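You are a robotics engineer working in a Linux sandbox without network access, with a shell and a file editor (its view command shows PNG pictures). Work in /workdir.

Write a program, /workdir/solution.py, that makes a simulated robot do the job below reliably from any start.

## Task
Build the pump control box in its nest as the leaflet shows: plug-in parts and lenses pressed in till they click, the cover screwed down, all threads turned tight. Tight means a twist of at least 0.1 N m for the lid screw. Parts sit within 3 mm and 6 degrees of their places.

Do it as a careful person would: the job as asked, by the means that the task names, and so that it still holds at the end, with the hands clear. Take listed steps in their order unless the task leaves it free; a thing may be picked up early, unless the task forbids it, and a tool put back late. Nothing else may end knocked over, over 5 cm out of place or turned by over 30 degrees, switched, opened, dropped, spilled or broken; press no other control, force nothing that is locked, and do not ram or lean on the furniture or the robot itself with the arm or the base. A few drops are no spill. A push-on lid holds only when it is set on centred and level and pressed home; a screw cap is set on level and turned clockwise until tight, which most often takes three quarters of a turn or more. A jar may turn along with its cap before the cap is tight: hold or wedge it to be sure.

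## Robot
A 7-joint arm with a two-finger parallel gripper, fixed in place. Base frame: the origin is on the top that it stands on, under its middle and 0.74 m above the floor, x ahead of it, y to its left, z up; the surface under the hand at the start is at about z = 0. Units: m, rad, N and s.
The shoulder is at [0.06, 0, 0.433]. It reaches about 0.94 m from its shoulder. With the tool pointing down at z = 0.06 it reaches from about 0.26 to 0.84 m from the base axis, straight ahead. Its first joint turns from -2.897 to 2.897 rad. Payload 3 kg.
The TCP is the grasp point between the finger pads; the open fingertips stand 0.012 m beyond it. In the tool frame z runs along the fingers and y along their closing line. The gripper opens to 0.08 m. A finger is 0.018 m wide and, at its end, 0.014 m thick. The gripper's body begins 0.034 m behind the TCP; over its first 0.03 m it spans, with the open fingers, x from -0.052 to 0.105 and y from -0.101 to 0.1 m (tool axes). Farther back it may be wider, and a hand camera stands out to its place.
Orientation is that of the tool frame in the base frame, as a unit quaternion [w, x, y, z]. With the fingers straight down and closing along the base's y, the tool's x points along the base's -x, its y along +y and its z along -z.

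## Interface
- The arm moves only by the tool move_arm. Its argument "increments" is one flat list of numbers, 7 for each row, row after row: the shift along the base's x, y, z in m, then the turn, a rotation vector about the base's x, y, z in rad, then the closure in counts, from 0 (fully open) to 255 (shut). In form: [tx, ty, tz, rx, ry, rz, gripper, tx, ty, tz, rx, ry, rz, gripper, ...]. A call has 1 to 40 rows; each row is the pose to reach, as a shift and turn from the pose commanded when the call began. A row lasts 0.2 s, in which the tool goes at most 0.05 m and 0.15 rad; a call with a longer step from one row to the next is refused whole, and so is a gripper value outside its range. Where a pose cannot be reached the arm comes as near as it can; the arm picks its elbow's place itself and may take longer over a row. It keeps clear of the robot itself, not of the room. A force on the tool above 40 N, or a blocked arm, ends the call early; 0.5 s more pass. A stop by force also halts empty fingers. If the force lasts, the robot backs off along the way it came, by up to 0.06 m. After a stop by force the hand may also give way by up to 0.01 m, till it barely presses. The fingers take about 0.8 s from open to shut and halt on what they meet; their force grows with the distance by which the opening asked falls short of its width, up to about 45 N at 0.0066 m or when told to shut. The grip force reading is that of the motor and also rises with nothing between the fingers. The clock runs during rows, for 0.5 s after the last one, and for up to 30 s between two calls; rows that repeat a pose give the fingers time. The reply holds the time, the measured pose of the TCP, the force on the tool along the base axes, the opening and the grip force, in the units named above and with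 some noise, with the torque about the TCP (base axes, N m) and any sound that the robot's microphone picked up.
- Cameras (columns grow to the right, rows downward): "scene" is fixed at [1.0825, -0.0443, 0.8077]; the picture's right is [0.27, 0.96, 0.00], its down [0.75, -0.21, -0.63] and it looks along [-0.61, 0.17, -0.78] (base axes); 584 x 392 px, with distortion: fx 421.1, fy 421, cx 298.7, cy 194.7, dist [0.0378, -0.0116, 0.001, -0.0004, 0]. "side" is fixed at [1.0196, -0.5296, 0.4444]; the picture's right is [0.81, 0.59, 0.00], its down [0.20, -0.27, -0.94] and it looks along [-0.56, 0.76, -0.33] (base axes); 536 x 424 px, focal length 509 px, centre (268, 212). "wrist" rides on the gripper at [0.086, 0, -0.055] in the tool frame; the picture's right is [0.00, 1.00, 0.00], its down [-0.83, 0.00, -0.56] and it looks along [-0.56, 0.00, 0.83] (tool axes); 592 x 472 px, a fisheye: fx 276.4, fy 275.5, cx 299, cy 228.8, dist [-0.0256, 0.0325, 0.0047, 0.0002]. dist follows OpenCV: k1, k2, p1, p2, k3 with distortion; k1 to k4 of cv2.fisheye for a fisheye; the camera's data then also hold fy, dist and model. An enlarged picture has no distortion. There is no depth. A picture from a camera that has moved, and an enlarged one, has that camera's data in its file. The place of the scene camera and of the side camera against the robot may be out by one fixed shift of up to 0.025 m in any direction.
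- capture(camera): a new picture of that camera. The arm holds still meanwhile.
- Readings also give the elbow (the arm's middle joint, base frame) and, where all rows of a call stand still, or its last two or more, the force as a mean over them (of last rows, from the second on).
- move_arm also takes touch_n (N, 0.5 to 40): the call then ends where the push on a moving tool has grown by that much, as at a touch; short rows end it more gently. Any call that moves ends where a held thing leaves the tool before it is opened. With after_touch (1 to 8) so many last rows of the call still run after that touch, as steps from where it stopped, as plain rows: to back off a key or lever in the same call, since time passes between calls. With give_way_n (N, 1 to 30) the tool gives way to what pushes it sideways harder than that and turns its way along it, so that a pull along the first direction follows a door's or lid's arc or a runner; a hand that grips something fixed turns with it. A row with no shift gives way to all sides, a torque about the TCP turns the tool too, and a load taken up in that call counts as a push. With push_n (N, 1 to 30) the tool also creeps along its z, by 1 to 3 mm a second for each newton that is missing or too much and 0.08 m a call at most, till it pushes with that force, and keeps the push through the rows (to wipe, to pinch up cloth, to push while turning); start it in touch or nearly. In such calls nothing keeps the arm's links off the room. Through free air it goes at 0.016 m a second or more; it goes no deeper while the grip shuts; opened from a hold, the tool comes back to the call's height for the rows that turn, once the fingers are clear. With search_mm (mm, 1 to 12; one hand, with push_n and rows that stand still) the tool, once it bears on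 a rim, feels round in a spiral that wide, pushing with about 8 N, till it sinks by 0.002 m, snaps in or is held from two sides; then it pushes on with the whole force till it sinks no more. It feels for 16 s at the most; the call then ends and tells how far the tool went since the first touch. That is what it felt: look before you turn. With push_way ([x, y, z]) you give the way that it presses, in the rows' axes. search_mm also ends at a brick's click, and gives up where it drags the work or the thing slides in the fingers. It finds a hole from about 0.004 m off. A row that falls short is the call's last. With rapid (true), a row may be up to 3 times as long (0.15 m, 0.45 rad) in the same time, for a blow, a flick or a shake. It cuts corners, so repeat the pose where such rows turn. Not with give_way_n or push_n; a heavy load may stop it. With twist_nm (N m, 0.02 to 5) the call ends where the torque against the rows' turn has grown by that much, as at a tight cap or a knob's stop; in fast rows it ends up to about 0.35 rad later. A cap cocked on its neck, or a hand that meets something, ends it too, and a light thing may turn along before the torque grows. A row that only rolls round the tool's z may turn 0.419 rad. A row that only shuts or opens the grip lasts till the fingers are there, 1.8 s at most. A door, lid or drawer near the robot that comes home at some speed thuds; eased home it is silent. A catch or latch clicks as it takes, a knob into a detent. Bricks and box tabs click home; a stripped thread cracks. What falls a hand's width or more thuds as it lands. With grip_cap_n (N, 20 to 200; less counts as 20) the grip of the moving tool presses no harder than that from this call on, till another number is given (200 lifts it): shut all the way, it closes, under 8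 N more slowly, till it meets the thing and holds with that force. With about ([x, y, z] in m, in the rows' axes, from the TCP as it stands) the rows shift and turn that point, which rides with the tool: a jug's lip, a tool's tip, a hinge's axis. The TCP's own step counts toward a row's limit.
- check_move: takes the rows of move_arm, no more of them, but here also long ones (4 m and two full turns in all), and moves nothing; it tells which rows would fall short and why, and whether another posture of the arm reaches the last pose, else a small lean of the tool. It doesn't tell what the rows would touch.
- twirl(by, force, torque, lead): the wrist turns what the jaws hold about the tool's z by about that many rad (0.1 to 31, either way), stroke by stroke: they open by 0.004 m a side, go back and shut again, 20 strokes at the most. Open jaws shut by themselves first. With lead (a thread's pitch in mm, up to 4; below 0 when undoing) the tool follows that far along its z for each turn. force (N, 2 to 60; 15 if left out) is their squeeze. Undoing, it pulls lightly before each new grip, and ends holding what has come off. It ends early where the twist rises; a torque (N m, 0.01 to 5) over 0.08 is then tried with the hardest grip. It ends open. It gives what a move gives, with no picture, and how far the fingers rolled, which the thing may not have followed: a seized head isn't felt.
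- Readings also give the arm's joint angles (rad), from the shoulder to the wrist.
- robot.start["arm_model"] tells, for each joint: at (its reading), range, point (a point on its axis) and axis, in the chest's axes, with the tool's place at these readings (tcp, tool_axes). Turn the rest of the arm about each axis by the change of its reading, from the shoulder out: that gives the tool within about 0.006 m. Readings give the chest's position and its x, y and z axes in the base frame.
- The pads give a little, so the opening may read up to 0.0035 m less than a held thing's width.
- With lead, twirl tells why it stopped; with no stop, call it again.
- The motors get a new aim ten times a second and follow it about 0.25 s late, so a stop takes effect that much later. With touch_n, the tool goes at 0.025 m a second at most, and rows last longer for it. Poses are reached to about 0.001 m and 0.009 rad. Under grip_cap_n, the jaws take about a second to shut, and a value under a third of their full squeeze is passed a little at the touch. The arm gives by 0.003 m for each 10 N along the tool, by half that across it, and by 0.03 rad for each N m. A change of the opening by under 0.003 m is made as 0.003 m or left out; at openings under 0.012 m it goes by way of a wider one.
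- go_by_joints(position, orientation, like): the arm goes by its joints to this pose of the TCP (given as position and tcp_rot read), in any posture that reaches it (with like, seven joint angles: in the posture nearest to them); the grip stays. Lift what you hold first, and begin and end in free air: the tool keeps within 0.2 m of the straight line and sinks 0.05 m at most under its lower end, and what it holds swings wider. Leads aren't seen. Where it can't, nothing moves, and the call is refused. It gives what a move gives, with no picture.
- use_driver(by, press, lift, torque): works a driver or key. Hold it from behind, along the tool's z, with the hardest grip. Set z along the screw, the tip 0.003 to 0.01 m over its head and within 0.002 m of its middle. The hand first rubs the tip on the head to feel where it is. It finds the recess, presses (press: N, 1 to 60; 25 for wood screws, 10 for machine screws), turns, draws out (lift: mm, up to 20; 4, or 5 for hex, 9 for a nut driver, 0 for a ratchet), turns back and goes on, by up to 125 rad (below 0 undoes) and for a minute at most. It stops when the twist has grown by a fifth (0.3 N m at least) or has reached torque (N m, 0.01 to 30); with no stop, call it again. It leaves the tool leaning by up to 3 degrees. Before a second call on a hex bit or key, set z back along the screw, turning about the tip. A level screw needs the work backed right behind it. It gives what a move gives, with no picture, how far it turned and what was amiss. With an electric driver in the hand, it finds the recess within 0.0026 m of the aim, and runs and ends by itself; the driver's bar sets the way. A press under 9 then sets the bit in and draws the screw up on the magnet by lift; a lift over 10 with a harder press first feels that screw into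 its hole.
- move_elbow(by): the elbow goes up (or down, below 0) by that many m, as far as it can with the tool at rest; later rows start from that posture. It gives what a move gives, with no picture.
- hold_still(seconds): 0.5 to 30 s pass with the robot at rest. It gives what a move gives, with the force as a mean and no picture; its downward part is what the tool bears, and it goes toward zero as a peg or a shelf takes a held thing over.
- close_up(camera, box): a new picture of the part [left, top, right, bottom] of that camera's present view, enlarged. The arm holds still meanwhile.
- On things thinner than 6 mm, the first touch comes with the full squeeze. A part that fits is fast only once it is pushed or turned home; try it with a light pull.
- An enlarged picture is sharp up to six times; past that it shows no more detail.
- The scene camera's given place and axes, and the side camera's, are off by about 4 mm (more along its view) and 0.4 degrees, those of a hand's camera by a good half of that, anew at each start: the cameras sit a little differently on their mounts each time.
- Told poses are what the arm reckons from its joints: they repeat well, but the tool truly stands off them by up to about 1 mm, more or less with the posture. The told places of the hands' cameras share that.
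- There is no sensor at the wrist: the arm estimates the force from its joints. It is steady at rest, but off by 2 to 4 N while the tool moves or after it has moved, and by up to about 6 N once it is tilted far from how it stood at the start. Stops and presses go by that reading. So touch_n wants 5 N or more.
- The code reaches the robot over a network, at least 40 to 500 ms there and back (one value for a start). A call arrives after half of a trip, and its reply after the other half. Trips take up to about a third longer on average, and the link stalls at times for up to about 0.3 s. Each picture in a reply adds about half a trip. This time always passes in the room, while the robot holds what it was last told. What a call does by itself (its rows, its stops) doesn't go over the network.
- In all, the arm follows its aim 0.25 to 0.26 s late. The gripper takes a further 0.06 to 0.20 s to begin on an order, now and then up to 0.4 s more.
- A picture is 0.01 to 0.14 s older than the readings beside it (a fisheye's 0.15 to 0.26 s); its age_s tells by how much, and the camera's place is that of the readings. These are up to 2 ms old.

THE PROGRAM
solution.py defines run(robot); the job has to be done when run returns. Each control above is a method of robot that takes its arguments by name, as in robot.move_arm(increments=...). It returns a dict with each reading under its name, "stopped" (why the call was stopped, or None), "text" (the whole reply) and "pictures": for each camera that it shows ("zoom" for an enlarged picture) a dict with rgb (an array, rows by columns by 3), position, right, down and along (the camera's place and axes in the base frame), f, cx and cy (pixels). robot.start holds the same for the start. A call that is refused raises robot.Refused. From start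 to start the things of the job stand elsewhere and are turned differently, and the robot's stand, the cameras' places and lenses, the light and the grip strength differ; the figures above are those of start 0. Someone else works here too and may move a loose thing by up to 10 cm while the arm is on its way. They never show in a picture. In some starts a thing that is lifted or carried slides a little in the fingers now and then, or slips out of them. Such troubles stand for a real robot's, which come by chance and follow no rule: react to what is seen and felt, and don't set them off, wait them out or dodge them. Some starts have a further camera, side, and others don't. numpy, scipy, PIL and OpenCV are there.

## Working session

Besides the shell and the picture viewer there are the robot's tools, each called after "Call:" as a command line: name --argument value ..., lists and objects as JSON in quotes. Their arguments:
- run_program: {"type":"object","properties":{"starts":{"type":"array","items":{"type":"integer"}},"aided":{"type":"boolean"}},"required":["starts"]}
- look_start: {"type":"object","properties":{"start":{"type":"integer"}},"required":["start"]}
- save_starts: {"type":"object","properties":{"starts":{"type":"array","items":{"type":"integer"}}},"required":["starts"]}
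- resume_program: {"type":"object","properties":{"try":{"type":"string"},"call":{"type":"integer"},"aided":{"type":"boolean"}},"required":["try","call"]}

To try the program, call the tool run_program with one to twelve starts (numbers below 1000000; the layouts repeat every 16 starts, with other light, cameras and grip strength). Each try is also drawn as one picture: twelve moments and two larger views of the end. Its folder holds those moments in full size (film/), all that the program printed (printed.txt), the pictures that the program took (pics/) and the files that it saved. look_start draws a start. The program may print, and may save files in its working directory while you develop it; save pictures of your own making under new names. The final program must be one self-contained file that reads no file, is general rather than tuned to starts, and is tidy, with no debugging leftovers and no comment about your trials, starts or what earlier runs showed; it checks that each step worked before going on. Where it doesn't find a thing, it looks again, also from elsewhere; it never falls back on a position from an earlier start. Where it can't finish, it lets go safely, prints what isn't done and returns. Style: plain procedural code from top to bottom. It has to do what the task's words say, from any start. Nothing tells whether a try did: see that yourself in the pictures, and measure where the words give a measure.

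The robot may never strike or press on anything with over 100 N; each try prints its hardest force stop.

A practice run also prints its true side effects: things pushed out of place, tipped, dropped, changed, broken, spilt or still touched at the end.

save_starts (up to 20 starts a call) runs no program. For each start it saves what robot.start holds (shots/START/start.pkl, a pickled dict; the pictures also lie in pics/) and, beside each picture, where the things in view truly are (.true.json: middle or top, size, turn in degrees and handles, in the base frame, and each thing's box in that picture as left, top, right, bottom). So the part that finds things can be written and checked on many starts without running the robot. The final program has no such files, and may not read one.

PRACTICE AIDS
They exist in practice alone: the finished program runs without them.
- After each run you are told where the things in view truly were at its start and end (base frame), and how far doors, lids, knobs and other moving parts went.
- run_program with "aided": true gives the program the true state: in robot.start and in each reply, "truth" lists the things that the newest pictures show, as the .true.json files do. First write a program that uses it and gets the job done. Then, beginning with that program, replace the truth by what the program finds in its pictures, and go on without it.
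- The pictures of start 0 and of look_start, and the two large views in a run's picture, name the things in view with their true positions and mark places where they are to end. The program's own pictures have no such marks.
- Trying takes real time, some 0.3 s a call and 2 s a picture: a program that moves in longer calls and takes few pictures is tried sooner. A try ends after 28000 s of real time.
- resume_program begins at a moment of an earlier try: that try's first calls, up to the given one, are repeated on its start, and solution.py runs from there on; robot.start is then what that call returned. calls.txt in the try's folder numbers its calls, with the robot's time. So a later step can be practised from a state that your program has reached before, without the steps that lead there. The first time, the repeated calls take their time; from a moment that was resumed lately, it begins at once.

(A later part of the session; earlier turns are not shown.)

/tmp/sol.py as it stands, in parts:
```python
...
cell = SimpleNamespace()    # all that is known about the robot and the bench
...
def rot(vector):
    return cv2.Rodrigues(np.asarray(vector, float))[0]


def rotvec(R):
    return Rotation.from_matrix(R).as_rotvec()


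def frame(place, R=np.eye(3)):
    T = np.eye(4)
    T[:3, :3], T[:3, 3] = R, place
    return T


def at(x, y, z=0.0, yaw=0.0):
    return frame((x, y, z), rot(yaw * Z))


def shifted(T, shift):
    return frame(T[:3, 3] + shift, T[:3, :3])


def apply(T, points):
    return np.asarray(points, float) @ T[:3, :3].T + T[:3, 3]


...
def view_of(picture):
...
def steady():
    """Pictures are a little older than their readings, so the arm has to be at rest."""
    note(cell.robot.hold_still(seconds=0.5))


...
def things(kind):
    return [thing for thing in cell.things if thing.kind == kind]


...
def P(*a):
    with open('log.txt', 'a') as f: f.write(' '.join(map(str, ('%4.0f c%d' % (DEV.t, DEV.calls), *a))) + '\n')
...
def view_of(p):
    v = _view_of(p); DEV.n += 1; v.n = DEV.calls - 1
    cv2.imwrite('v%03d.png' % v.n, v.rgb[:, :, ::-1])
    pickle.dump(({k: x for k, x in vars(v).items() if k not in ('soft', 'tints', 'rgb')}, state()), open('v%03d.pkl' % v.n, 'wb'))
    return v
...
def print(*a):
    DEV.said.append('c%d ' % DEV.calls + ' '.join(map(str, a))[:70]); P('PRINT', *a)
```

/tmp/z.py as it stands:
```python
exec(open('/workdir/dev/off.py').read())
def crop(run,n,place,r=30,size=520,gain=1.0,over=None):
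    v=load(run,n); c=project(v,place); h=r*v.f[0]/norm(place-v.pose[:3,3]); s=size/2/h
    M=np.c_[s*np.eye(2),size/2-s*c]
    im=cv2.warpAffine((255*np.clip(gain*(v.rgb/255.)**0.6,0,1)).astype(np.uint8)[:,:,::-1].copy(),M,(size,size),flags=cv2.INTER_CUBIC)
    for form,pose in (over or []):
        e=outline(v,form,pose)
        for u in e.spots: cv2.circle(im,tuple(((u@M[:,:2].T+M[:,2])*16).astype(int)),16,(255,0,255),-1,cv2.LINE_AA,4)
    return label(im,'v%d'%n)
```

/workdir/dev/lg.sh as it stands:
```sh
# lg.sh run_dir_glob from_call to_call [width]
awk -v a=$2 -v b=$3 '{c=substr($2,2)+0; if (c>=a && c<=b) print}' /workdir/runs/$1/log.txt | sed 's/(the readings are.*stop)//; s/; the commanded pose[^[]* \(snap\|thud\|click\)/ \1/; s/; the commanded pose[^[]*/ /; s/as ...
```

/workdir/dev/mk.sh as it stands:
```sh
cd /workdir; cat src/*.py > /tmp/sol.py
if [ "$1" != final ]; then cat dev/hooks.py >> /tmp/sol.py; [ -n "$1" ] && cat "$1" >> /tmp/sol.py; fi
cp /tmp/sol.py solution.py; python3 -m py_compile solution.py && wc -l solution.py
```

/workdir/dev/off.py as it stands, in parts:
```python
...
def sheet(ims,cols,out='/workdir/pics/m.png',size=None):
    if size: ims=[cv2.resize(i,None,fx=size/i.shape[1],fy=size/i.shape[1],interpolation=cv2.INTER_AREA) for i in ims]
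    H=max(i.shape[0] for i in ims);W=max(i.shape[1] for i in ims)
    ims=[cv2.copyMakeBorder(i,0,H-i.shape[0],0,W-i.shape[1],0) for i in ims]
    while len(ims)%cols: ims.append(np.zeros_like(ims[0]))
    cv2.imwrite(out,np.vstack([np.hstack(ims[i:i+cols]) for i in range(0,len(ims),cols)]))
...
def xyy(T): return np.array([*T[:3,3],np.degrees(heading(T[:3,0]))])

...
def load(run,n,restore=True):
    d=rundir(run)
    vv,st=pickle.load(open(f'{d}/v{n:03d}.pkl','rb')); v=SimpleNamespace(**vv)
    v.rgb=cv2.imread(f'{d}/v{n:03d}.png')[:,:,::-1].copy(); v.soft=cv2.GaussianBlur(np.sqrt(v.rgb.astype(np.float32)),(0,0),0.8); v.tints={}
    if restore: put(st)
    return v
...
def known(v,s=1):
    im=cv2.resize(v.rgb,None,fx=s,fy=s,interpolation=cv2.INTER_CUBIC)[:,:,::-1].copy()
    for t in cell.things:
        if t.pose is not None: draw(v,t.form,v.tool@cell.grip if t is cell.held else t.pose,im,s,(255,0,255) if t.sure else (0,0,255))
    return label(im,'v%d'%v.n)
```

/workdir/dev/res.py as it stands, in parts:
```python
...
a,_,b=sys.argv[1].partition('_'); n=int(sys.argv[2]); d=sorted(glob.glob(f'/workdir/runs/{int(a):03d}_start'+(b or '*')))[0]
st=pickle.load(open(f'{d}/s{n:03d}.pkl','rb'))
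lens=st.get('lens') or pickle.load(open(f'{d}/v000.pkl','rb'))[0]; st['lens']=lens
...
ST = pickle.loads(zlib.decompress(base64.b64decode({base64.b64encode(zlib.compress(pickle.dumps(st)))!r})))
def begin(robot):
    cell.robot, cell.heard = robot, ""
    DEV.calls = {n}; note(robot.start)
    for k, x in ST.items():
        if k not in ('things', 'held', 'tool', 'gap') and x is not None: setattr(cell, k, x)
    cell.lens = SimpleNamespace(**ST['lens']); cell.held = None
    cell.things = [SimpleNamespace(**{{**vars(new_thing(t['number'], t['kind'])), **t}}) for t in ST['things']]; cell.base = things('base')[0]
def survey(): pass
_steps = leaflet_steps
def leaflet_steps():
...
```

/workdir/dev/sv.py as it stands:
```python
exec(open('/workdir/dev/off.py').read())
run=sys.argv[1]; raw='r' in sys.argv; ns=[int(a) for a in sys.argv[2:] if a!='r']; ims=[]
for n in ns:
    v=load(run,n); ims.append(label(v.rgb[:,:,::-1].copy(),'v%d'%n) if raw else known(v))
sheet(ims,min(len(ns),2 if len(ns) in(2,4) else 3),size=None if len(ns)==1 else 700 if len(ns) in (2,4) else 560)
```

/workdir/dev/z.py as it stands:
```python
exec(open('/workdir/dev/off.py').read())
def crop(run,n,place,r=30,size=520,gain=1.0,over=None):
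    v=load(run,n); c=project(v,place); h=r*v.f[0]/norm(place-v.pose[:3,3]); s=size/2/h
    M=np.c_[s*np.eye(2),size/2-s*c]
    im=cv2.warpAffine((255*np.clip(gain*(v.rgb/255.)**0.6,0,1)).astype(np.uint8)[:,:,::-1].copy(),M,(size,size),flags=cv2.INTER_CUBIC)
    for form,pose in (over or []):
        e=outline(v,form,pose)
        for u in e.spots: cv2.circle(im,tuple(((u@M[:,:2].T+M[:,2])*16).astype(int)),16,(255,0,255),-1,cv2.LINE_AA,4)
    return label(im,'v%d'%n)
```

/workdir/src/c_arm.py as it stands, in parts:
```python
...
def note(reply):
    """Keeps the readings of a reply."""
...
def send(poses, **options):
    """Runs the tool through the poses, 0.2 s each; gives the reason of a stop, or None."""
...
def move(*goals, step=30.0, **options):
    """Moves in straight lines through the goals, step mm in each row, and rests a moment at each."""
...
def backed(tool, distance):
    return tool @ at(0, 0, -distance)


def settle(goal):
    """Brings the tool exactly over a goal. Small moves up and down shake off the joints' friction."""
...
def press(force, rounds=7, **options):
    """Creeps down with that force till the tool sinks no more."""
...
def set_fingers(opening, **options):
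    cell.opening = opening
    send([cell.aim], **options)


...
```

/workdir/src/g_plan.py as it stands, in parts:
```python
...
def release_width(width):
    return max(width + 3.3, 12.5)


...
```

View /workdir/pics/m.png

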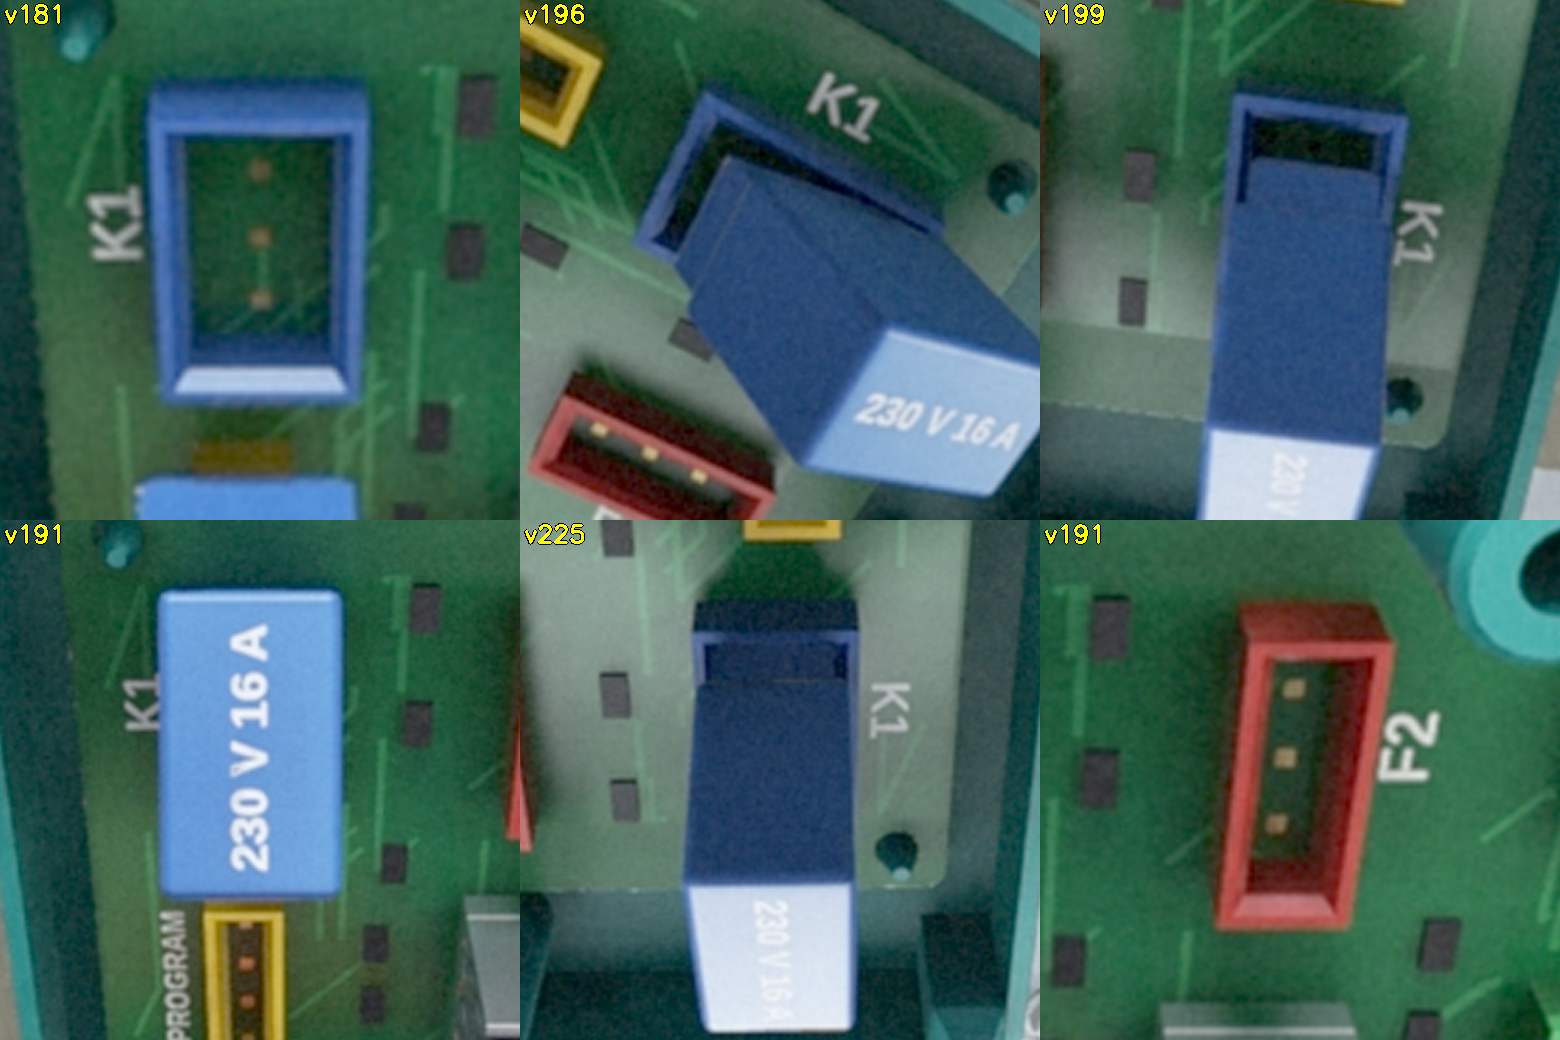

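```bash
cd /workdir; python3 - <<'E'
s=open('dev/res.py').read()
s=s.replace("""st=pickle.load(open(f'{d}/s{n:03d}.pkl','rb'))""","""if os.path.exists(f'{d}/s{n:03d}.pkl'): st=pickle.load(open(f'{d}/s{n:03d}.pkl','rb'))
else:
    st=pickle.load(open(max(f for f in glob.glob(f'{d}/v???.pkl') if int(f[-7:-4])<=n),'rb'))[1]; st['aim']=None""")
s=s.replace("DEV.calls = {n}; note(robot.start)","DEV.calls = {n}; note(robot.start); cell.aim = cell.tool")
s=s.replace("""cell.base = things('base')[0]
def survey""","""cell.base = things('base')[0]
    cell.held = None if ST['held'] is None else cell.things[ST['held']]
def survey""")
open('dev/res.py','w').write(s)
E
cat > /tmp/e1.py <<'E'
def shot(tag):
    steady(); r = cell.robot.close_up(camera="wrist", box=[239, 215, 359, 335]); note(r); v = view_of(r["pictures"]["zoom"])
    t = [x for x in r.get("truth", []) if 'relay' in x['name']]
    P(tag, 'v%d' % v.n, cell.tool[:3, 3], cell.force, 'gap %.1f' % cell.gap, [{k: x[k] for k in x if k not in ('name', 'box', 'size')} for x in t])
def run(robot):
    begin(robot); cell.opening = 0
    shot('6N')
    press(14, rounds=2); shot('14N')
    press(3, rounds=1); shot('3N')
    set_fingers(release_width(cell.width)); shot('open')
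    move(backed(cell.aim, 6), step=4); shot('up6')
    move(backed(cell.aim, 12), step=4); shot('up18')
E
python3 dev/res.py 28_8 184 /tmp/e1.py
```

```text
1547 solution.py
028_start8
```

Call:
resume_program --try "028_start8" --call 184 --aided true

```text
start 8: the program ran to its end; ended at 333 s after 17 calls; force stops 0; side effects: none; picture: runs/029_start8/film.png
truly, at the start (base frame, m): cable grommet middle [0.293, -0.174, 0.009], turned -65.0 degrees; cable grommet middle [0.248, -0.069, 0.009], turned -49.0 degrees; cable grommet middle [0.255, 0.043, 0.009], turned -3.0 degrees; control board middle [0.364, 0.073, 0.014], turned -52.0 degrees; control box cover middle [0.261, 0.265, 0.029], turned -41.0 degrees; mains plug middle [0.507, -0.338, 0.013], turned -34.0 degrees; motor plug middle [0.551, -0.365, 0.013], turned -30.0 degrees; sensor plug middle [0.734, -0.363, 0.013], turned -23.0 degrees; fuse carrier middle [0.629, -0.459, 0.012], turned -88.0 degrees; fuse carrier middle [0.719, -0.414, 0.012], turned -9.0 degrees; motor relay middle [0.478, -0.292, 0.018], turned -43.0 degrees; program module middle [0.647, -0.302, 0.016], turned -25.0 degrees; plug-in capacitor middle [0.711, -0.204, 0.022], turned -32.0 degrees; green lamp lens middle [0.654, -0.23, 0.014], turned -45.0 degrees; red lamp lens middle [0.686, -0.261, 0.014], turned -45.0 degrees; lid screw middle [0.718, -0.293, 0.016], turned -45.0 degrees
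truly, at the end (base frame, m): cable grommet middle [0.421, -0.151, 0.023], turned -45.0 degrees; cable grommet middle [0.454, -0.183, 0.023], turned -45.0 degrees; cable grommet middle [0.486, -0.216, 0.023], turned 135.0 degrees; control board middle [0.512, -0.125, 0.034], turned -45.0 degrees; control box cover middle [0.261, 0.265, 0.029], turned -41.0 degrees; mains plug middle [0.507, -0.338, 0.013], turned -34.0 degrees; motor plug middle [0.551, -0.365, 0.013], turned -30.0 degrees; sensor plug middle [0.734, -0.363, 0.013], turned -23.0 degrees; fuse carrier middle [0.629, -0.459, 0.012], turned -88.0 degrees; fuse carrier middle [0.719, -0.414, 0.012], turned -9.0 degrees; motor relay middle [0.57, -0.135, 0.044], turned -44.0 degrees; program module middle [0.647, -0.302, 0.016], turned -25.0 degrees; plug-in capacitor middle [0.711, -0.204, 0.022], turned -32.0 degrees; green lamp lens middle [0.654, -0.23, 0.014], turned -45.0 degrees; red lamp lens middle [0.686, -0.261, 0.014], turned -45.0 degrees; lid screw middle [0.718, -0.293, 0.016], turned -45.0 degrees
```

```bash
cd /workdir; cat runs/029_start8/log.txt | cut -c1-300; ls runs/029_start8/v*.png | xargs -n1 basename | tr '\n' ' '; grep -i relay runs/029_start8/*.txt | head -3 | cut -c1-200
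```

```text
 319 c187 6N v186 [ 568.8 -133.6   62.7] [-0.1  0.2  6.1] gap 16.4 [{'centre': [0.57, -0.134, 0.047], 'yaw': -45.0, 'tilt': 0, 'foot_top_z': [0.029, 0.065]}]
 321 c188 press 14 [ 568.7 -133.7   62.1] F [-0.9 -0.7 13.2] 
 322 c190 14N v189 [ 568.7 -133.7   62.1] [-1.2 -0.7 13.4] gap 16.4 [{'centre': [0.57, -0.134, 0.046], 'yaw': -45.0, 'tilt': 0, 'foot_top_z': [0.028, 0.064]}]
 326 c193 3N v192 [ 568.6 -133.5   63.3] [1.3 0.7 2.5] gap 16.4 [{'centre': [0.569, -0.134, 0.047], 'yaw': -45.0, 'tilt': 0, 'foot_top_z': [0.029, 0.065]}]
 328 c196 open v195 [ 568.6 -133.6   62.1] [ 0.5 -0.7  0.7] gap 20.3 [{'centre': [0.57, -0.135, 0.044], 'yaw': -44.0, 'tilt': 15, 'foot_top_z': [0.023, 0.065]}]
 330 c199 up6 v198 [ 568.2 -133.4   68. ] [2.2 0.  1.2] gap 20.3 [{'centre': [0.57, -0.135, 0.044], 'yaw': -44.0, 'tilt': 15, 'foot_top_z': [0.023, 0.065]}]
 333 c202 up18 v201 [ 568.  -132.8   80.3] [ 1.9  0.  -0.3] gap 20.3 [{'centre': [0.57, -0.135, 0.044], 'yaw': -44.0, 'tilt': 15, 'foot_top_z': [0.023, 0.065]}]
v186.png v189.png v192.png v195.png v198.png v201.png 
```

```bash
cd /workdir; cat > /tmp/e1.py <<'E'
def run(robot):
    begin(robot); cell.opening = 0
    T0 = cell.tool.copy(); L = things('board')[0].pose[:3, 0]; W = things('board')[0].pose[:3, 1]
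    for a, b, c in [(-3,0,0),(-2, 0, 0), (-1.3, 0, 0), (-0.6, 0, 0), (0.7, 0, 0), (1.5, 0, 0), (3,0,0), (-0.6, -1.4, 0), (-0.6, -0.7, 0), (-0.6, 0.7, 0), (-0.6, 1.4, 0), (-0.6, 0, 2), (-0.6, 0, -2)]:
        move(shifted(cell.aim, 6 * Z), step=3)
        g = frame(T0[:3, 3] + a * L + b * W + 5 * Z, rot(np.radians(c) * Z) @ T0[:3, :3])
        settle(g); d0 = cell.tool[:3, 3] - T0[:3, 3]
        _press(6); d = cell.tool[:3, 3] - T0[:3, 3]
        P('probe', (a, b, c), 'above %.2f %.2f' % (d0 @ L, d0 @ W), 'touch %.2f %.2f z %.2f' % (d @ L, d @ W, d[2]), 'F %.1f %.1f %.1f' % (cell.force @ L, cell.force @ W, cell.force[2]), 'yaw %.1f' % np.degrees(rotvec(cell.tool[:3,:3] @ T0[:3,:3].T)[2]))
def _press(force):
    for _ in range(5):
        height = cell.tool[2, 3]
        stop = send([cell.aim] * 9, push_n=force, push_way=[0, 0, -1])
        if stop or height - cell.tool[2, 3] < 0.7: break
E
python3 dev/res.py 28_8 184 /tmp/e1.py
```

```text
1549 solution.py
028_start8
```

Call:
resume_program --try "028_start8" --call 184

```text
start 8: the program ran to its end; ended at 447 s after 93 calls; force stops 0; side effects: cb relay is still touched; picture: runs/030_start8/film.png
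truly, at the start (base frame, m): cable grommet middle [0.293, -0.174, 0.009], turned -65.0 degrees; cable grommet middle [0.248, -0.069, 0.009], turned -49.0 degrees; cable grommet middle [0.255, 0.043, 0.009], turned -3.0 degrees; control board middle [0.364, 0.073, 0.014], turned -52.0 degrees; control box cover middle [0.261, 0.265, 0.029], turned -41.0 degrees; mains plug middle [0.507, -0.338, 0.013], turned -34.0 degrees; motor plug middle [0.551, -0.365, 0.013], turned -30.0 degrees; sensor plug middle [0.734, -0.363, 0.013], turned -23.0 degrees; fuse carrier middle [0.629, -0.459, 0.012], turned -88.0 degrees; fuse carrier middle [0.719, -0.414, 0.012], turned -9.0 degrees; motor relay middle [0.478, -0.292, 0.018], turned -43.0 degrees; program module middle [0.647, -0.302, 0.016], turned -25.0 degrees; plug-in capacitor middle [0.711, -0.204, 0.022], turned -32.0 degrees; green lamp lens middle [0.654, -0.23, 0.014], turned -45.0 degrees; red lamp lens middle [0.686, -0.261, 0.014], turned -45.0 degrees; lid screw middle [0.718, -0.293, 0.016], turned -45.0 degrees
truly, at the end (base frame, m): cable grommet middle [0.421, -0.151, 0.023], turned -45.0 degrees; cable grommet middle [0.454, -0.183, 0.023], turned -45.0 degrees; cable grommet middle [0.486, -0.215, 0.023], turned 135.0 degrees; control board middle [0.512, -0.124, 0.034], turned -45.0 degrees; control box cover middle [0.261, 0.265, 0.029], turned -41.0 degrees; mains plug middle [0.507, -0.338, 0.013], turned -34.0 degrees; motor plug middle [0.551, -0.365, 0.013], turned -30.0 degrees; sensor plug middle [0.734, -0.363, 0.013], turned -23.0 degrees; fuse carrier middle [0.629, -0.459, 0.012], turned -88.0 degrees; fuse carrier middle [0.719, -0.414, 0.012], turned -9.0 degrees; motor relay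 middle [0.569, -0.134, 0.047], turned -47.0 degrees; program module middle [0.647, -0.302, 0.016], turned -25.0 degrees; plug-in capacitor middle [0.711, -0.204, 0.022], turned -32.0 degrees; green lamp lens middle [0.654, -0.23, 0.014], turned -45.0 degrees; red lamp lens middle [0.686, -0.261, 0.014], turned -45.0 degrees; lid screw middle [0.718, -0.293, 0.016], turned -45.0 degrees
```

```bash
cd /workdir; cat runs/030_start8/log.txt | cut -c1-200
```

```text
 325 c190 probe (-3, 0, 0) above -3.04 0.06 touch -1.91 0.20 z -0.20 F 0.4 -1.3 5.3 yaw -0.0
 336 c198 probe (-2, 0, 0) above -1.98 0.27 touch -1.13 -0.01 z 0.40 F 1.0 -0.6 5.7 yaw -0.1
 348 c207 probe (-1.3, 0, 0) above -0.99 -0.00 touch -0.71 0.14 z 0.50 F 1.8 0.5 4.4 yaw -0.1
 357 c213 probe (-0.6, 0, 0) above -0.49 -0.07 touch 0.35 0.21 z 0.30 F -2.3 0.9 6.0 yaw -0.0
 369 c223 probe (0.7, 0, 0) above 0.85 0.57 touch 0.78 0.07 z 0.70 F -0.1 0.4 5.4 yaw -0.0
 376 c227 probe (1.5, 0, 0) above 1.48 0.22 touch 2.12 0.29 z 1.60 F -1.3 2.4 6.0 yaw -0.0
 384 c232 probe (3, 0, 0) above 3.11 0.16 touch 3.60 0.37 z 1.70 F -2.6 1.4 6.6 yaw -0.0
 393 c238 probe (-0.6, -1.4, 0) above -0.70 -1.56 touch 0.22 -0.92 z 0.20 F 0.3 1.1 6.3 yaw -0.0
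 404 c246 probe (-0.6, -0.7, 0) above -0.63 -0.50 touch 0.29 -0.71 z 0.10 F 0.6 1.1 5.9 yaw -0.0
 416 c255 probe (-0.6, 0.7, 0) above -0.50 0.78 touch -0.07 0.07 z -0.10 F -0.3 -2.3 6.9 yaw -0.2
 426 c263 probe (-0.6, 1.4, 0) above -0.36 1.48 touch 0.21 0.50 z 0.30 F 0.6 -2.9 4.9 yaw -0.2
 437 c271 probe (-0.6, 0, 2) above -0.78 -0.07 touch 0.14 0.42 z 0.20 F 0.4 0.9 5.8 yaw 2.0
 447 c278 probe (-0.6, 0, -2) above -0.50 0.21 touch -0.28 -0.00 z 0.30 F 0.2 0.8 5.3 yaw -1.8
```

```bash
cd /workdir; python3 dev/sv.py 29 r 192 195 201
```

```text
(no output)
```

View /workdir/pics/m.png

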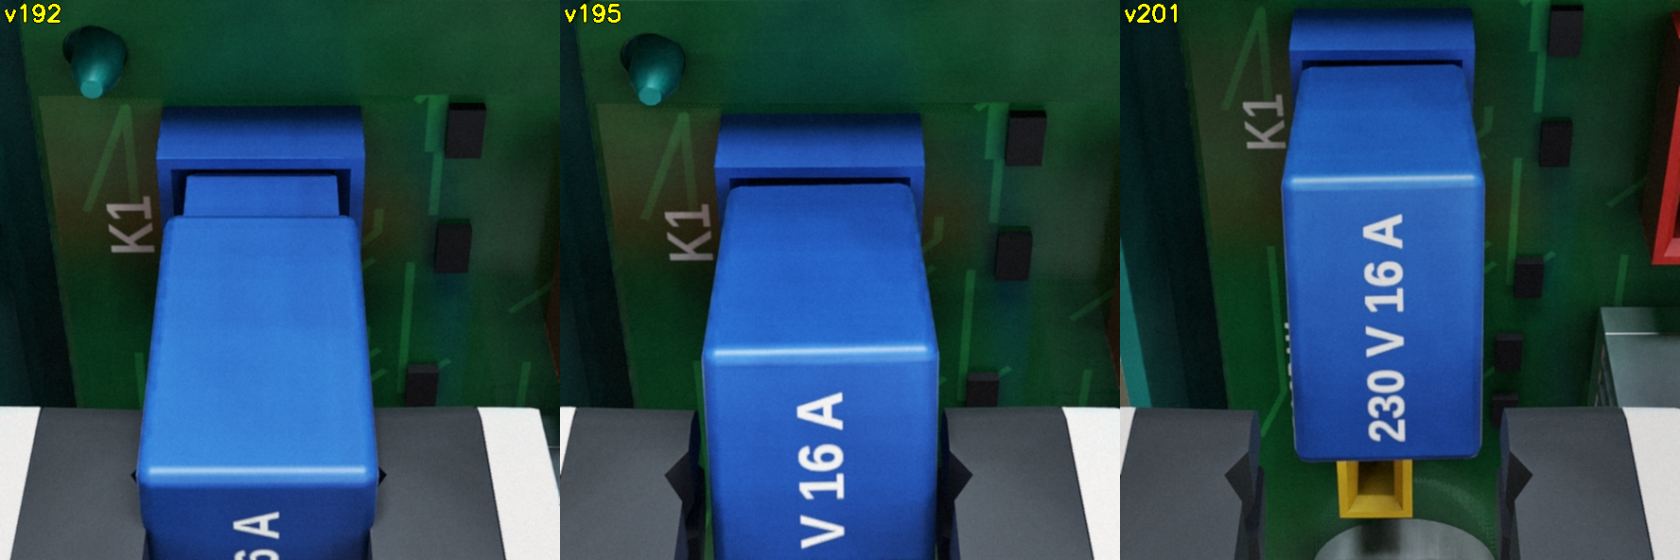

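```bash
cd /workdir; cat > /tmp/e1.py <<'E'
def tr(tag):
    r = cell.robot.close_up(camera="wrist", box=[239, 215, 359, 335]); note(r); v = view_of(r["pictures"]["zoom"])
    t = [x for x in r.get("truth", []) if 'relay' in x['name']]
    P(tag, 'v%d' % v.n, cell.tool[:3, 3], 'aim %.1f' % cell.aim[2,3], cell.force, 'gap %.1f' % cell.gap, [(x['centre'], x['tilt'], x['foot_top_z']) for x in t])
def run(robot):
    begin(robot); cell.opening = 0
    for k in range(12):
        r = note(cell.robot.move_arm(increments=[0, 0, -0.0005, 0, 0, 0, 255] + [0, 0, -0.001, 0, 0, 0, 255] * 3))
        tr('step %d' % k)
        if cell.force[2] > 33 or r['stopped']: break
    for k in range(3):
        r = note(cell.robot.move_arm(increments=[0, 0, 0.0015, 0, 0, 0, 255] + [0, 0, 0.003, 0, 0, 0, 255] * 3))
        tr('up %d' % k)
        if cell.force[2] < 3: break
E
python3 dev/res.py 28_8 184 /tmp/e1.py
```

```text
1549 solution.py
028_start8
```

Call:
resume_program --try "028_start8" --call 184 --aided true

```text
start 8: the program ran to its end; ended at 340 s after 30 calls; force stops 0; side effects: cb relay is still touched; picture: runs/031_start8/film.png
truly, at the start (base frame, m): cable grommet middle [0.293, -0.174, 0.009], turned -65.0 degrees; cable grommet middle [0.248, -0.069, 0.009], turned -49.0 degrees; cable grommet middle [0.255, 0.043, 0.009], turned -3.0 degrees; control board middle [0.364, 0.073, 0.014], turned -52.0 degrees; control box cover middle [0.261, 0.265, 0.029], turned -41.0 degrees; mains plug middle [0.507, -0.338, 0.013], turned -34.0 degrees; motor plug middle [0.551, -0.365, 0.013], turned -30.0 degrees; sensor plug middle [0.734, -0.363, 0.013], turned -23.0 degrees; fuse carrier middle [0.629, -0.459, 0.012], turned -88.0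 degrees; fuse carrier middle [0.719, -0.414, 0.012], turned -9.0 degrees; motor relay middle [0.478, -0.292, 0.018], turned -43.0 degrees; program module middle [0.647, -0.302, 0.016], turned -25.0 degrees; plug-in capacitor middle [0.711, -0.204, 0.022], turned -32.0 degrees; green lamp lens middle [0.654, -0.23, 0.014], turned -45.0 degrees; red lamp lens middle [0.686, -0.261, 0.014], turned -45.0 degrees; lid screw middle [0.718, -0.293, 0.016], turned -45.0 degrees
truly, at the end (base frame, m): cable grommet middle [0.421, -0.151, 0.023], turned -45.0 degrees; cable grommet middle [0.454, -0.183, 0.023], turned -45.0 degrees; cable grommet middle [0.486, -0.216, 0.023], turned 135.0 degrees; control board middle [0.512, -0.125, 0.035], turned -45.0 degrees; control box cover middle [0.261, 0.265, 0.029], turned -41.0 degrees; mains plug middle [0.507, -0.338, 0.013], turned -34.0 degrees; motor plug middle [0.551, -0.365, 0.013], turned -30.0 degrees; sensor plug middle [0.734, -0.363, 0.013], turned -23.0 degrees; fuse carrier middle [0.629, -0.459, 0.012], turned -88.0 degrees; fuse carrier middle [0.719, -0.414, 0.012], turned -9.0 degrees; motor relay middle [0.569, -0.133, 0.042], turned -45.0 degrees; program module middle [0.647, -0.302, 0.016], turned -25.0 degrees; plug-in capacitor middle [0.711, -0.204, 0.022], turned -32.0 degrees; green lamp lens middle [0.654, -0.23, 0.014], turned -45.0 degrees; red lamp lens middle [0.686, -0.261, 0.014], turned -45.0 degrees; lid screw middle [0.718, -0.293, 0.016], turned -45.0 degrees
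```

```bash
cd /workdir; cat runs/031_start8/log.txt | cut -c1-200
```

```text
 319 c187 step 0 v186 [ 568.8 -133.6   62.7] aim 62.7 [0. 0. 6.] gap 16.4 [([0.57, -0.134, 0.047], 0, [0.029, 0.065])]
 320 c189 step 1 v188 [ 568.7 -133.6   62.6] aim 62.7 [ 1.5 -1.9  7.6] gap 16.4 [([0.569, -0.134, 0.047], 0, [0.029, 0.065])]
 322 c191 step 2 v190 [ 568.9 -133.7   62.2] aim 62.7 [-0.9 -0.6  9.4] gap 16.4 [([0.57, -0.134, 0.046], 0, [0.028, 0.064])]
 323 c193 step 3 v192 [ 569.1 -134.    62.2] aim 62.7 [-1.7 -0.1 11.6] gap 16.4 [([0.57, -0.134, 0.046], 0, [0.028, 0.064])]
 325 c195 step 4 v194 [ 569.1 -134.    62.2] aim 62.7 [-2.7 -0.1 14.2] gap 16.4 [([0.57, -0.134, 0.046], 0, [0.028, 0.064])]
 326 c197 step 5 v196 [ 569.1 -133.9   62.1] aim 62.7 [-3.9  0.  17. ] gap 16.4 [([0.57, -0.134, 0.046], 0, [0.028, 0.064])]
 328 c199 step 6 v198 [ 568.5 -133.3   61.5] aim 62.7 [-3.4  0.9 14.4] gap 16.4 [([0.569, -0.133, 0.045], 0, [0.027, 0.063])]
 329 c201 step 7 v200 [ 568.5 -133.2   61.2] aim 62.7 [-8.4  3.2 21.4] gap 16.4 [([0.569, -0.133, 0.045], 0, [0.027, 0.063])]
 331 c203 step 8 v202 [ 568.5 -133.2   61.2] aim 62.7 [-9.5  3.6 24.1] gap 16.4 [([0.569, -0.133, 0.045], 0, [0.027, 0.063])]
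 332 c204    >> None snap [ 568.7 -133.1   56.3] gap 16.4 [-4.4  1.5 16.2]
 332 c205 step 9 v204 [ 568.7 -133.1   56.3] aim 62.7 [-4.4  1.5 16.2] gap 16.4 [([0.569, -0.133, 0.04], 0, [0.022, 0.058])]
 334 c207 step 10 v206 [ 568.7 -133.1   56.3] aim 62.7 [-5.3  0.3 17.2] gap 16.4 [([0.569, -0.133, 0.04], 0, [0.022, 0.058])]
 335 c209 step 11 v208 [ 568.7 -133.1   56.3] aim 62.7 [-5.5  0.  19.2] gap 16.4 [([0.569, -0.133, 0.04], 0, [0.022, 0.058])]
 337 c211 up 0 v210 [ 568.6 -133.1   56.3] aim 62.7 [-2.6 -0.3 11.7] gap 16.4 [([0.569, -0.133, 0.04], 0, [0.022, 0.058])]
 338 c213 up 1 v212 [ 568.6 -133.1   56.3] aim 62.7 [ 0.2 -0.8  5. ] gap 16.4 [([0.569, -0.133, 0.04], 0, [0.022, 0.058])]
 340 c215 up 2 v214 [ 568.6 -133.3   57.8] aim 62.7 [ 1.3 -1.1 -0.4] gap 16.4 [([0.569, -0.133, 0.042], 0, [0.024, 0.06])]
```

```bash
cd /workdir; sh dev/lg.sh 028_start0 640 697 130; ls runs/028_start0/s[5-7]*.pkl | xargs -n1 basename | tr '\n' ' '; ls runs/028_start0/v[67]*.png | xargs -n1 basename | tr '\n' ' '
```

```text
c655 ==== green lens real 1639
c655 grip green lens at [627.9 299.8 4. 0. ] yaw -150 pitch 0 w 17 d 9 open 29 
c658 grip green lens at [626.5 300.6 4. 1.1] yaw -150 pitch 0 w 17 d 9 open 29 
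c662 take gap 15.4 
c665 check_grip v664 kept 0.41 slid 0.70 [-7.2 0.4 3.1] [ 0. -8.7 0. ]
c665 fit line_up cover v664 0.69/0.51 [-1. -1.5 0. 0. 0. 0.2]
c672 press 6 [426.3 218. 97.1] F [ 2.4 -0.4 7.4] 
c672 feel_in proud 1.4 
c673 press 14 [426.4 218. 97.1] F [ 0.8 -1.2 15.3] 
c679 see_in_seat v678 0.71 [ 0.1 0.1 2.2 -0. -0. 0. ] 
c686 press 6 [423.4 216.6 103.4] F [ 0.8 -2.4 6.4] 
c687 press 30 [424.6 216.2 103.2] F [-3.5 -4.2 30.9] 
c689 tips 3.1 
c697 press 6 [423.7 216.1 103.6] F [ 0.2 -2.4 5.4] 
s569.pkl s654.pkl v657.png v664.png v678.png v712.png v717.png v724.png v734.png v764.png v769.png v776.png v786.png v789.png v793.png v796.png v799.png 
```

```bash
cd /workdir; cat > /tmp/a.py <<'E'
exec(open('/workdir/dev/z.py').read())
ims=[]
for n in (657,664,678,712,724,786):
    v=load('28_0',n); t=things('green lens')[0]; T=v.tool@cell.grip if cell.held is t else t.pose
    if n in(678,712): T=things('cover')[0].pose@at(-26,-48,36)
    if n==786: T=v.tool@cell.grip
    ims.append(crop('28_0',n,apply(T,(0,0,10)),25,over=[(t.form,T)]))
sheet(ims,3)
E
python3 /tmp/a.py
```

```text
(no output)
```

View /workdir/pics/m.png

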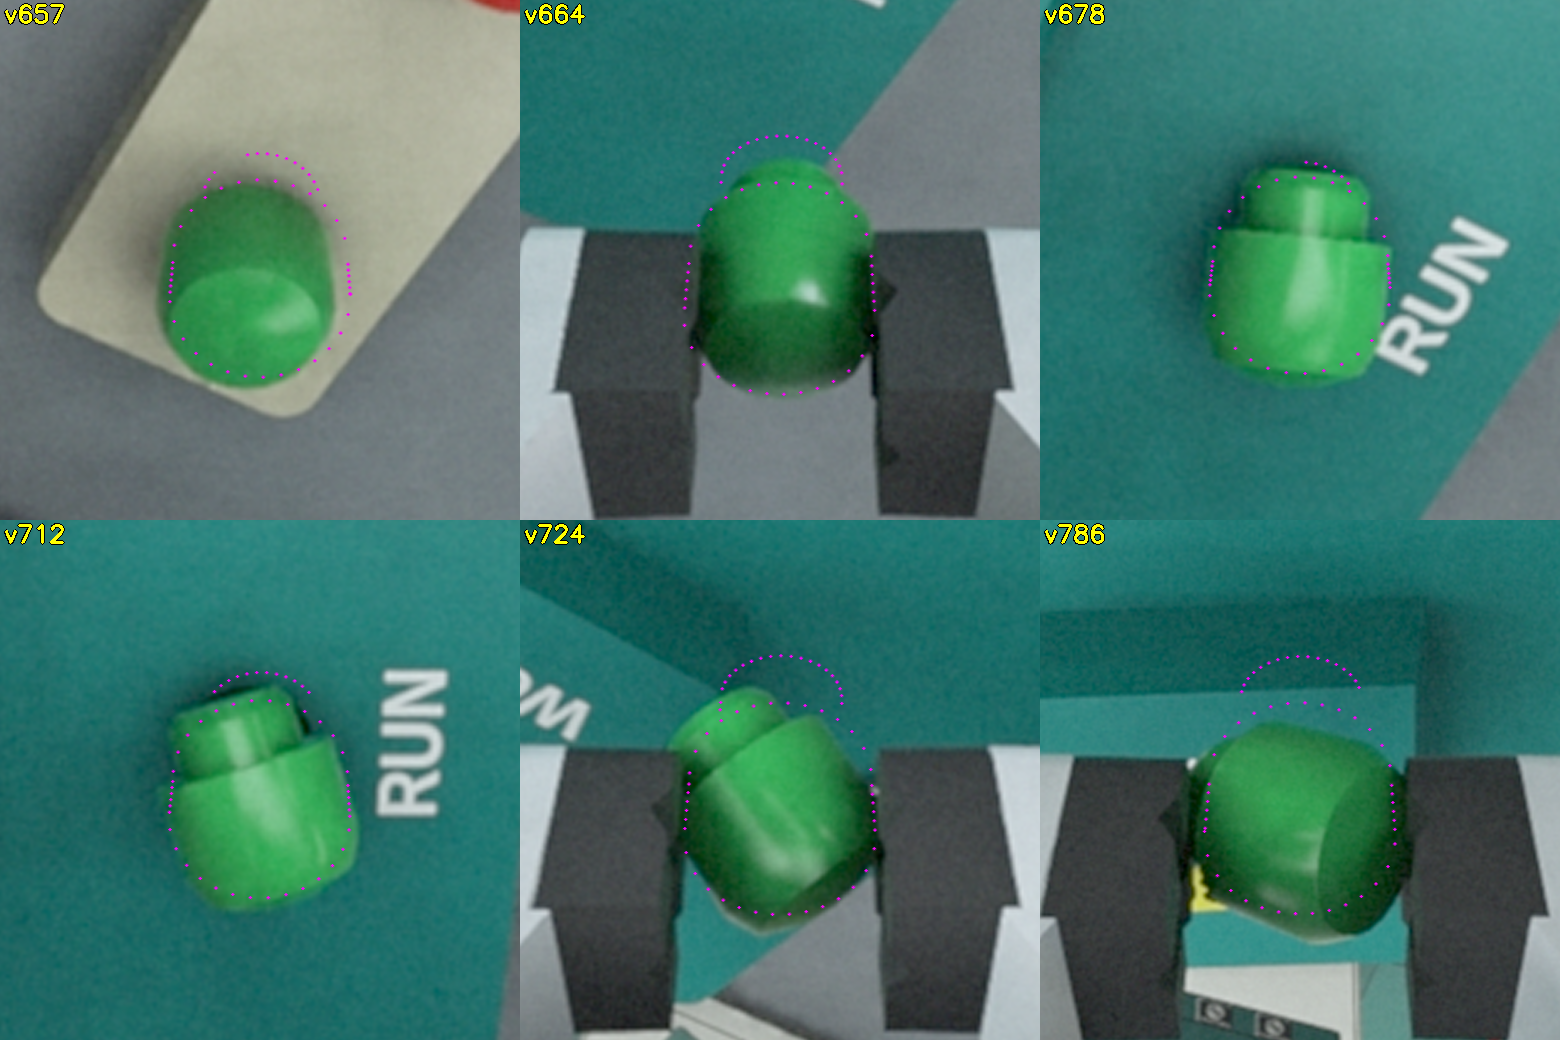

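```bash
cd /workdir; sh dev/lg.sh 028_start13 300 326 130; cat > /tmp/a.py <<'E'
exec(open('/workdir/dev/off.py').read())
import glob
ns=sorted(int(f[-7:-4]) for f in glob.glob('/workdir/runs/028_start13/v???.pkl')); print(ns[-8:])
sheet([known(load('28_13',n)) for n in ns[-2:]],2)
for t in cell.things:
    if t.kind in('fuse','driver'): print(t.kind,xyy(t.pose),t.sure,t.done)
E
python3 /tmp/a.py; grep -h "fuse\|driver" shots/13/pics/*scene*.true.json 2>/dev/null | head -5; ls shots | tr '\n' ' '
```

```text
c303 press 6 [496.1 268.9 53.8] F [2.2 1.6 5.3] 
c303 feel_in proud 5.3 
c304 >> None snap [496.3 269.1 48.9] gap 9.4 [-1. -0.6 11.9]
c305 press 14 [496.4 269.2 48.9] F [-2.2 -1.2 14.9] 
c311 see_in_seat v310 0.72 [-0.2 -0.5 7.9 0.1 -0. -0. ] 
c318 press 6 [496. 269. 59.] F [ 0.3 -0.3 5.8] 
c319 press 30 [496.5 269.3 58. ] F [-6.6 -4.2 28. ] 
c321 tips 0.2 
c321 ==== fuse real 705
c321 grip fuse at [878.6 186.6 0. 7.2] yaw 36 pitch -34 w 10 d 7 open 32 askew True final False short 0 (2.0s)
c324 grip none (2.4s)
c324 PRINT fuse: there is no room to take it
c325 grip none (2.4s)
c325 PRINT fuse: there is no room to take it
c326 grip none (2.4s)
c326 PRINT fuse: there is no room to take it
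[250, 260, 267, 279, 289, 296, 310, 323]
driver [861.11 283.88   0.    -0.74] True False
fuse [496.17 268.93  22.5   -0.49] True True
fuse [878.64 186.62   0.     7.16] True False
{"time_s": 0.0, "things": [{"name": "cable grommet", "centre": [0.291, 0.109, 0.009], "size": [0.026, 0.011, 0.018], "yaw": 29.0, "tilt": 0, "foot_top_z": [0.0, 0.018], "box": [218, 198, 231, 209]}, {"name": "cable grommet", "centre": [0.336, 0.127, 0.009], "size": [0.026, 0.011, 0.018], "yaw": -12.0, "tilt": 0, "foot_top_z": [0.0, 0.018], "box": [238, 204, 247, 217]}, {"name": "cable grommet", "centre": [0.204, 0.1, 0.009], "size": [0.026, 0.011, 0.018], "yaw": 41.0, "tilt": 0, "foot_top_z": [0.0, 0.018], "box": [196, 183, 209, 193]}, {"name": "control board", "centre": [0.203, 0.305, 0.014], "size": [0.15, 0.114, 0.028], "yaw": -2.0, "tilt": 0, "foot_top_z": [0.0, 0.028], "box": [240, 147, 307, 184]}, {"name": "control box cover", "centre": [-0.039, 0.303, 0.029], "size": [0.2, 0.152, 0.058], "yaw": 26.0, "tilt": 0, "foot_top_z": [0.0, 0.058], "box": [198, 101, 266, 149]}, {"name": "mains plug", "centre": [0.537, 0.075, 0.013], "size": [0.026, 0.012, 0.025], "yaw": -1.0, "tilt": 0, "foot_top_z": [0.0, 0.025], "box": [269, 259, 281, 277]}, {"name": "motor plug", "centre": [0.596, 0.091, 0.013], "size": [0.033, 0.012, 0.025], "yaw": -14.0, "tilt": 0, "foot_top_z": [0.0, 0.025], "box": [294, 270, 306, 291]}, {"name": "sensor plug", "centre": [0.671, 0.263, 0.013], "size": [0.019, 0.012, 0.025], "yaw": 32.0, "tilt": 0, "foot_top_z": [0.0, 0.025], "box": [387, 257, 399, 272]}, {"name": "fuse carrier", "centre": [0.701, 0.052, 0.012], "size": [0.028, 0.01, 0.024], "yaw": 26.0, "tilt": 0, "foot_top_z": [0.0, 0.024], "box": [310, 318, 328, 336]}, {"name": "fuse carrier", "centre": [0.878, 0.187, 0.012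], "size": [0.028, 0.01, 0.024], "yaw": 8.0, "tilt": 0, "foot_top_z": [0.0, 0.024], "box": [446, 345, 466, 367]}, {"name": "motor relay", "centre": [0.606, 0.355, 0.018], "size": [0.029, 0.017, 0.036], "yaw": 13.0, "tilt": 0, "foot_top_z": [0.0, 0.036], "box": [392, 217, 409, 239]}, {"name": "program module", "centre": [0.73, 0.352, 0.016], "size": [0.035, 0.008, 0.032], "yaw": 17.0, "tilt": 0, "foot_top_z": [0.0, 0.032], "box": [437, 251, 458, 271]}, {"name": "plug-in capacitor", "centre": [0.776, 0.148, 0.022], "size": [0.028, 0.028, 0.043], "yaw": 0.0, "tilt": 0, "foot_top_z": [0.0, 0.043], "box": [383, 310, 401, 338]}, {"name": "green lamp lens", "centre": [0.625, 0.3, 0.014], "size": [0.017, 0.017, 0.02], "yaw": 0.0, "tilt": 0, "foot_top_z": [0.004, 0.024], "box": [384, 239, 393, 249]}, {"name": "red lamp lens", "centre": [0.67, 0.3, 0.014], "size": [0.017, 0.017, 0.02], "yaw": 0.0, "tilt": 0, "foot_top_z": [0.004, 0.024], "box": [400, 251, 410, 261]}, {"name": "lid screw", "centre": [0.715, 0.3, 0.016], "size": [0.011, 0.011, 0.024], "yaw": 0.0, "tilt": 0, "foot_top_z": [0.004, 0.028], "box": [421, 262, 427, 270]}]}
0 1 10 11 12 13 14 15 2 3 4 5 6 7 8 9 
```

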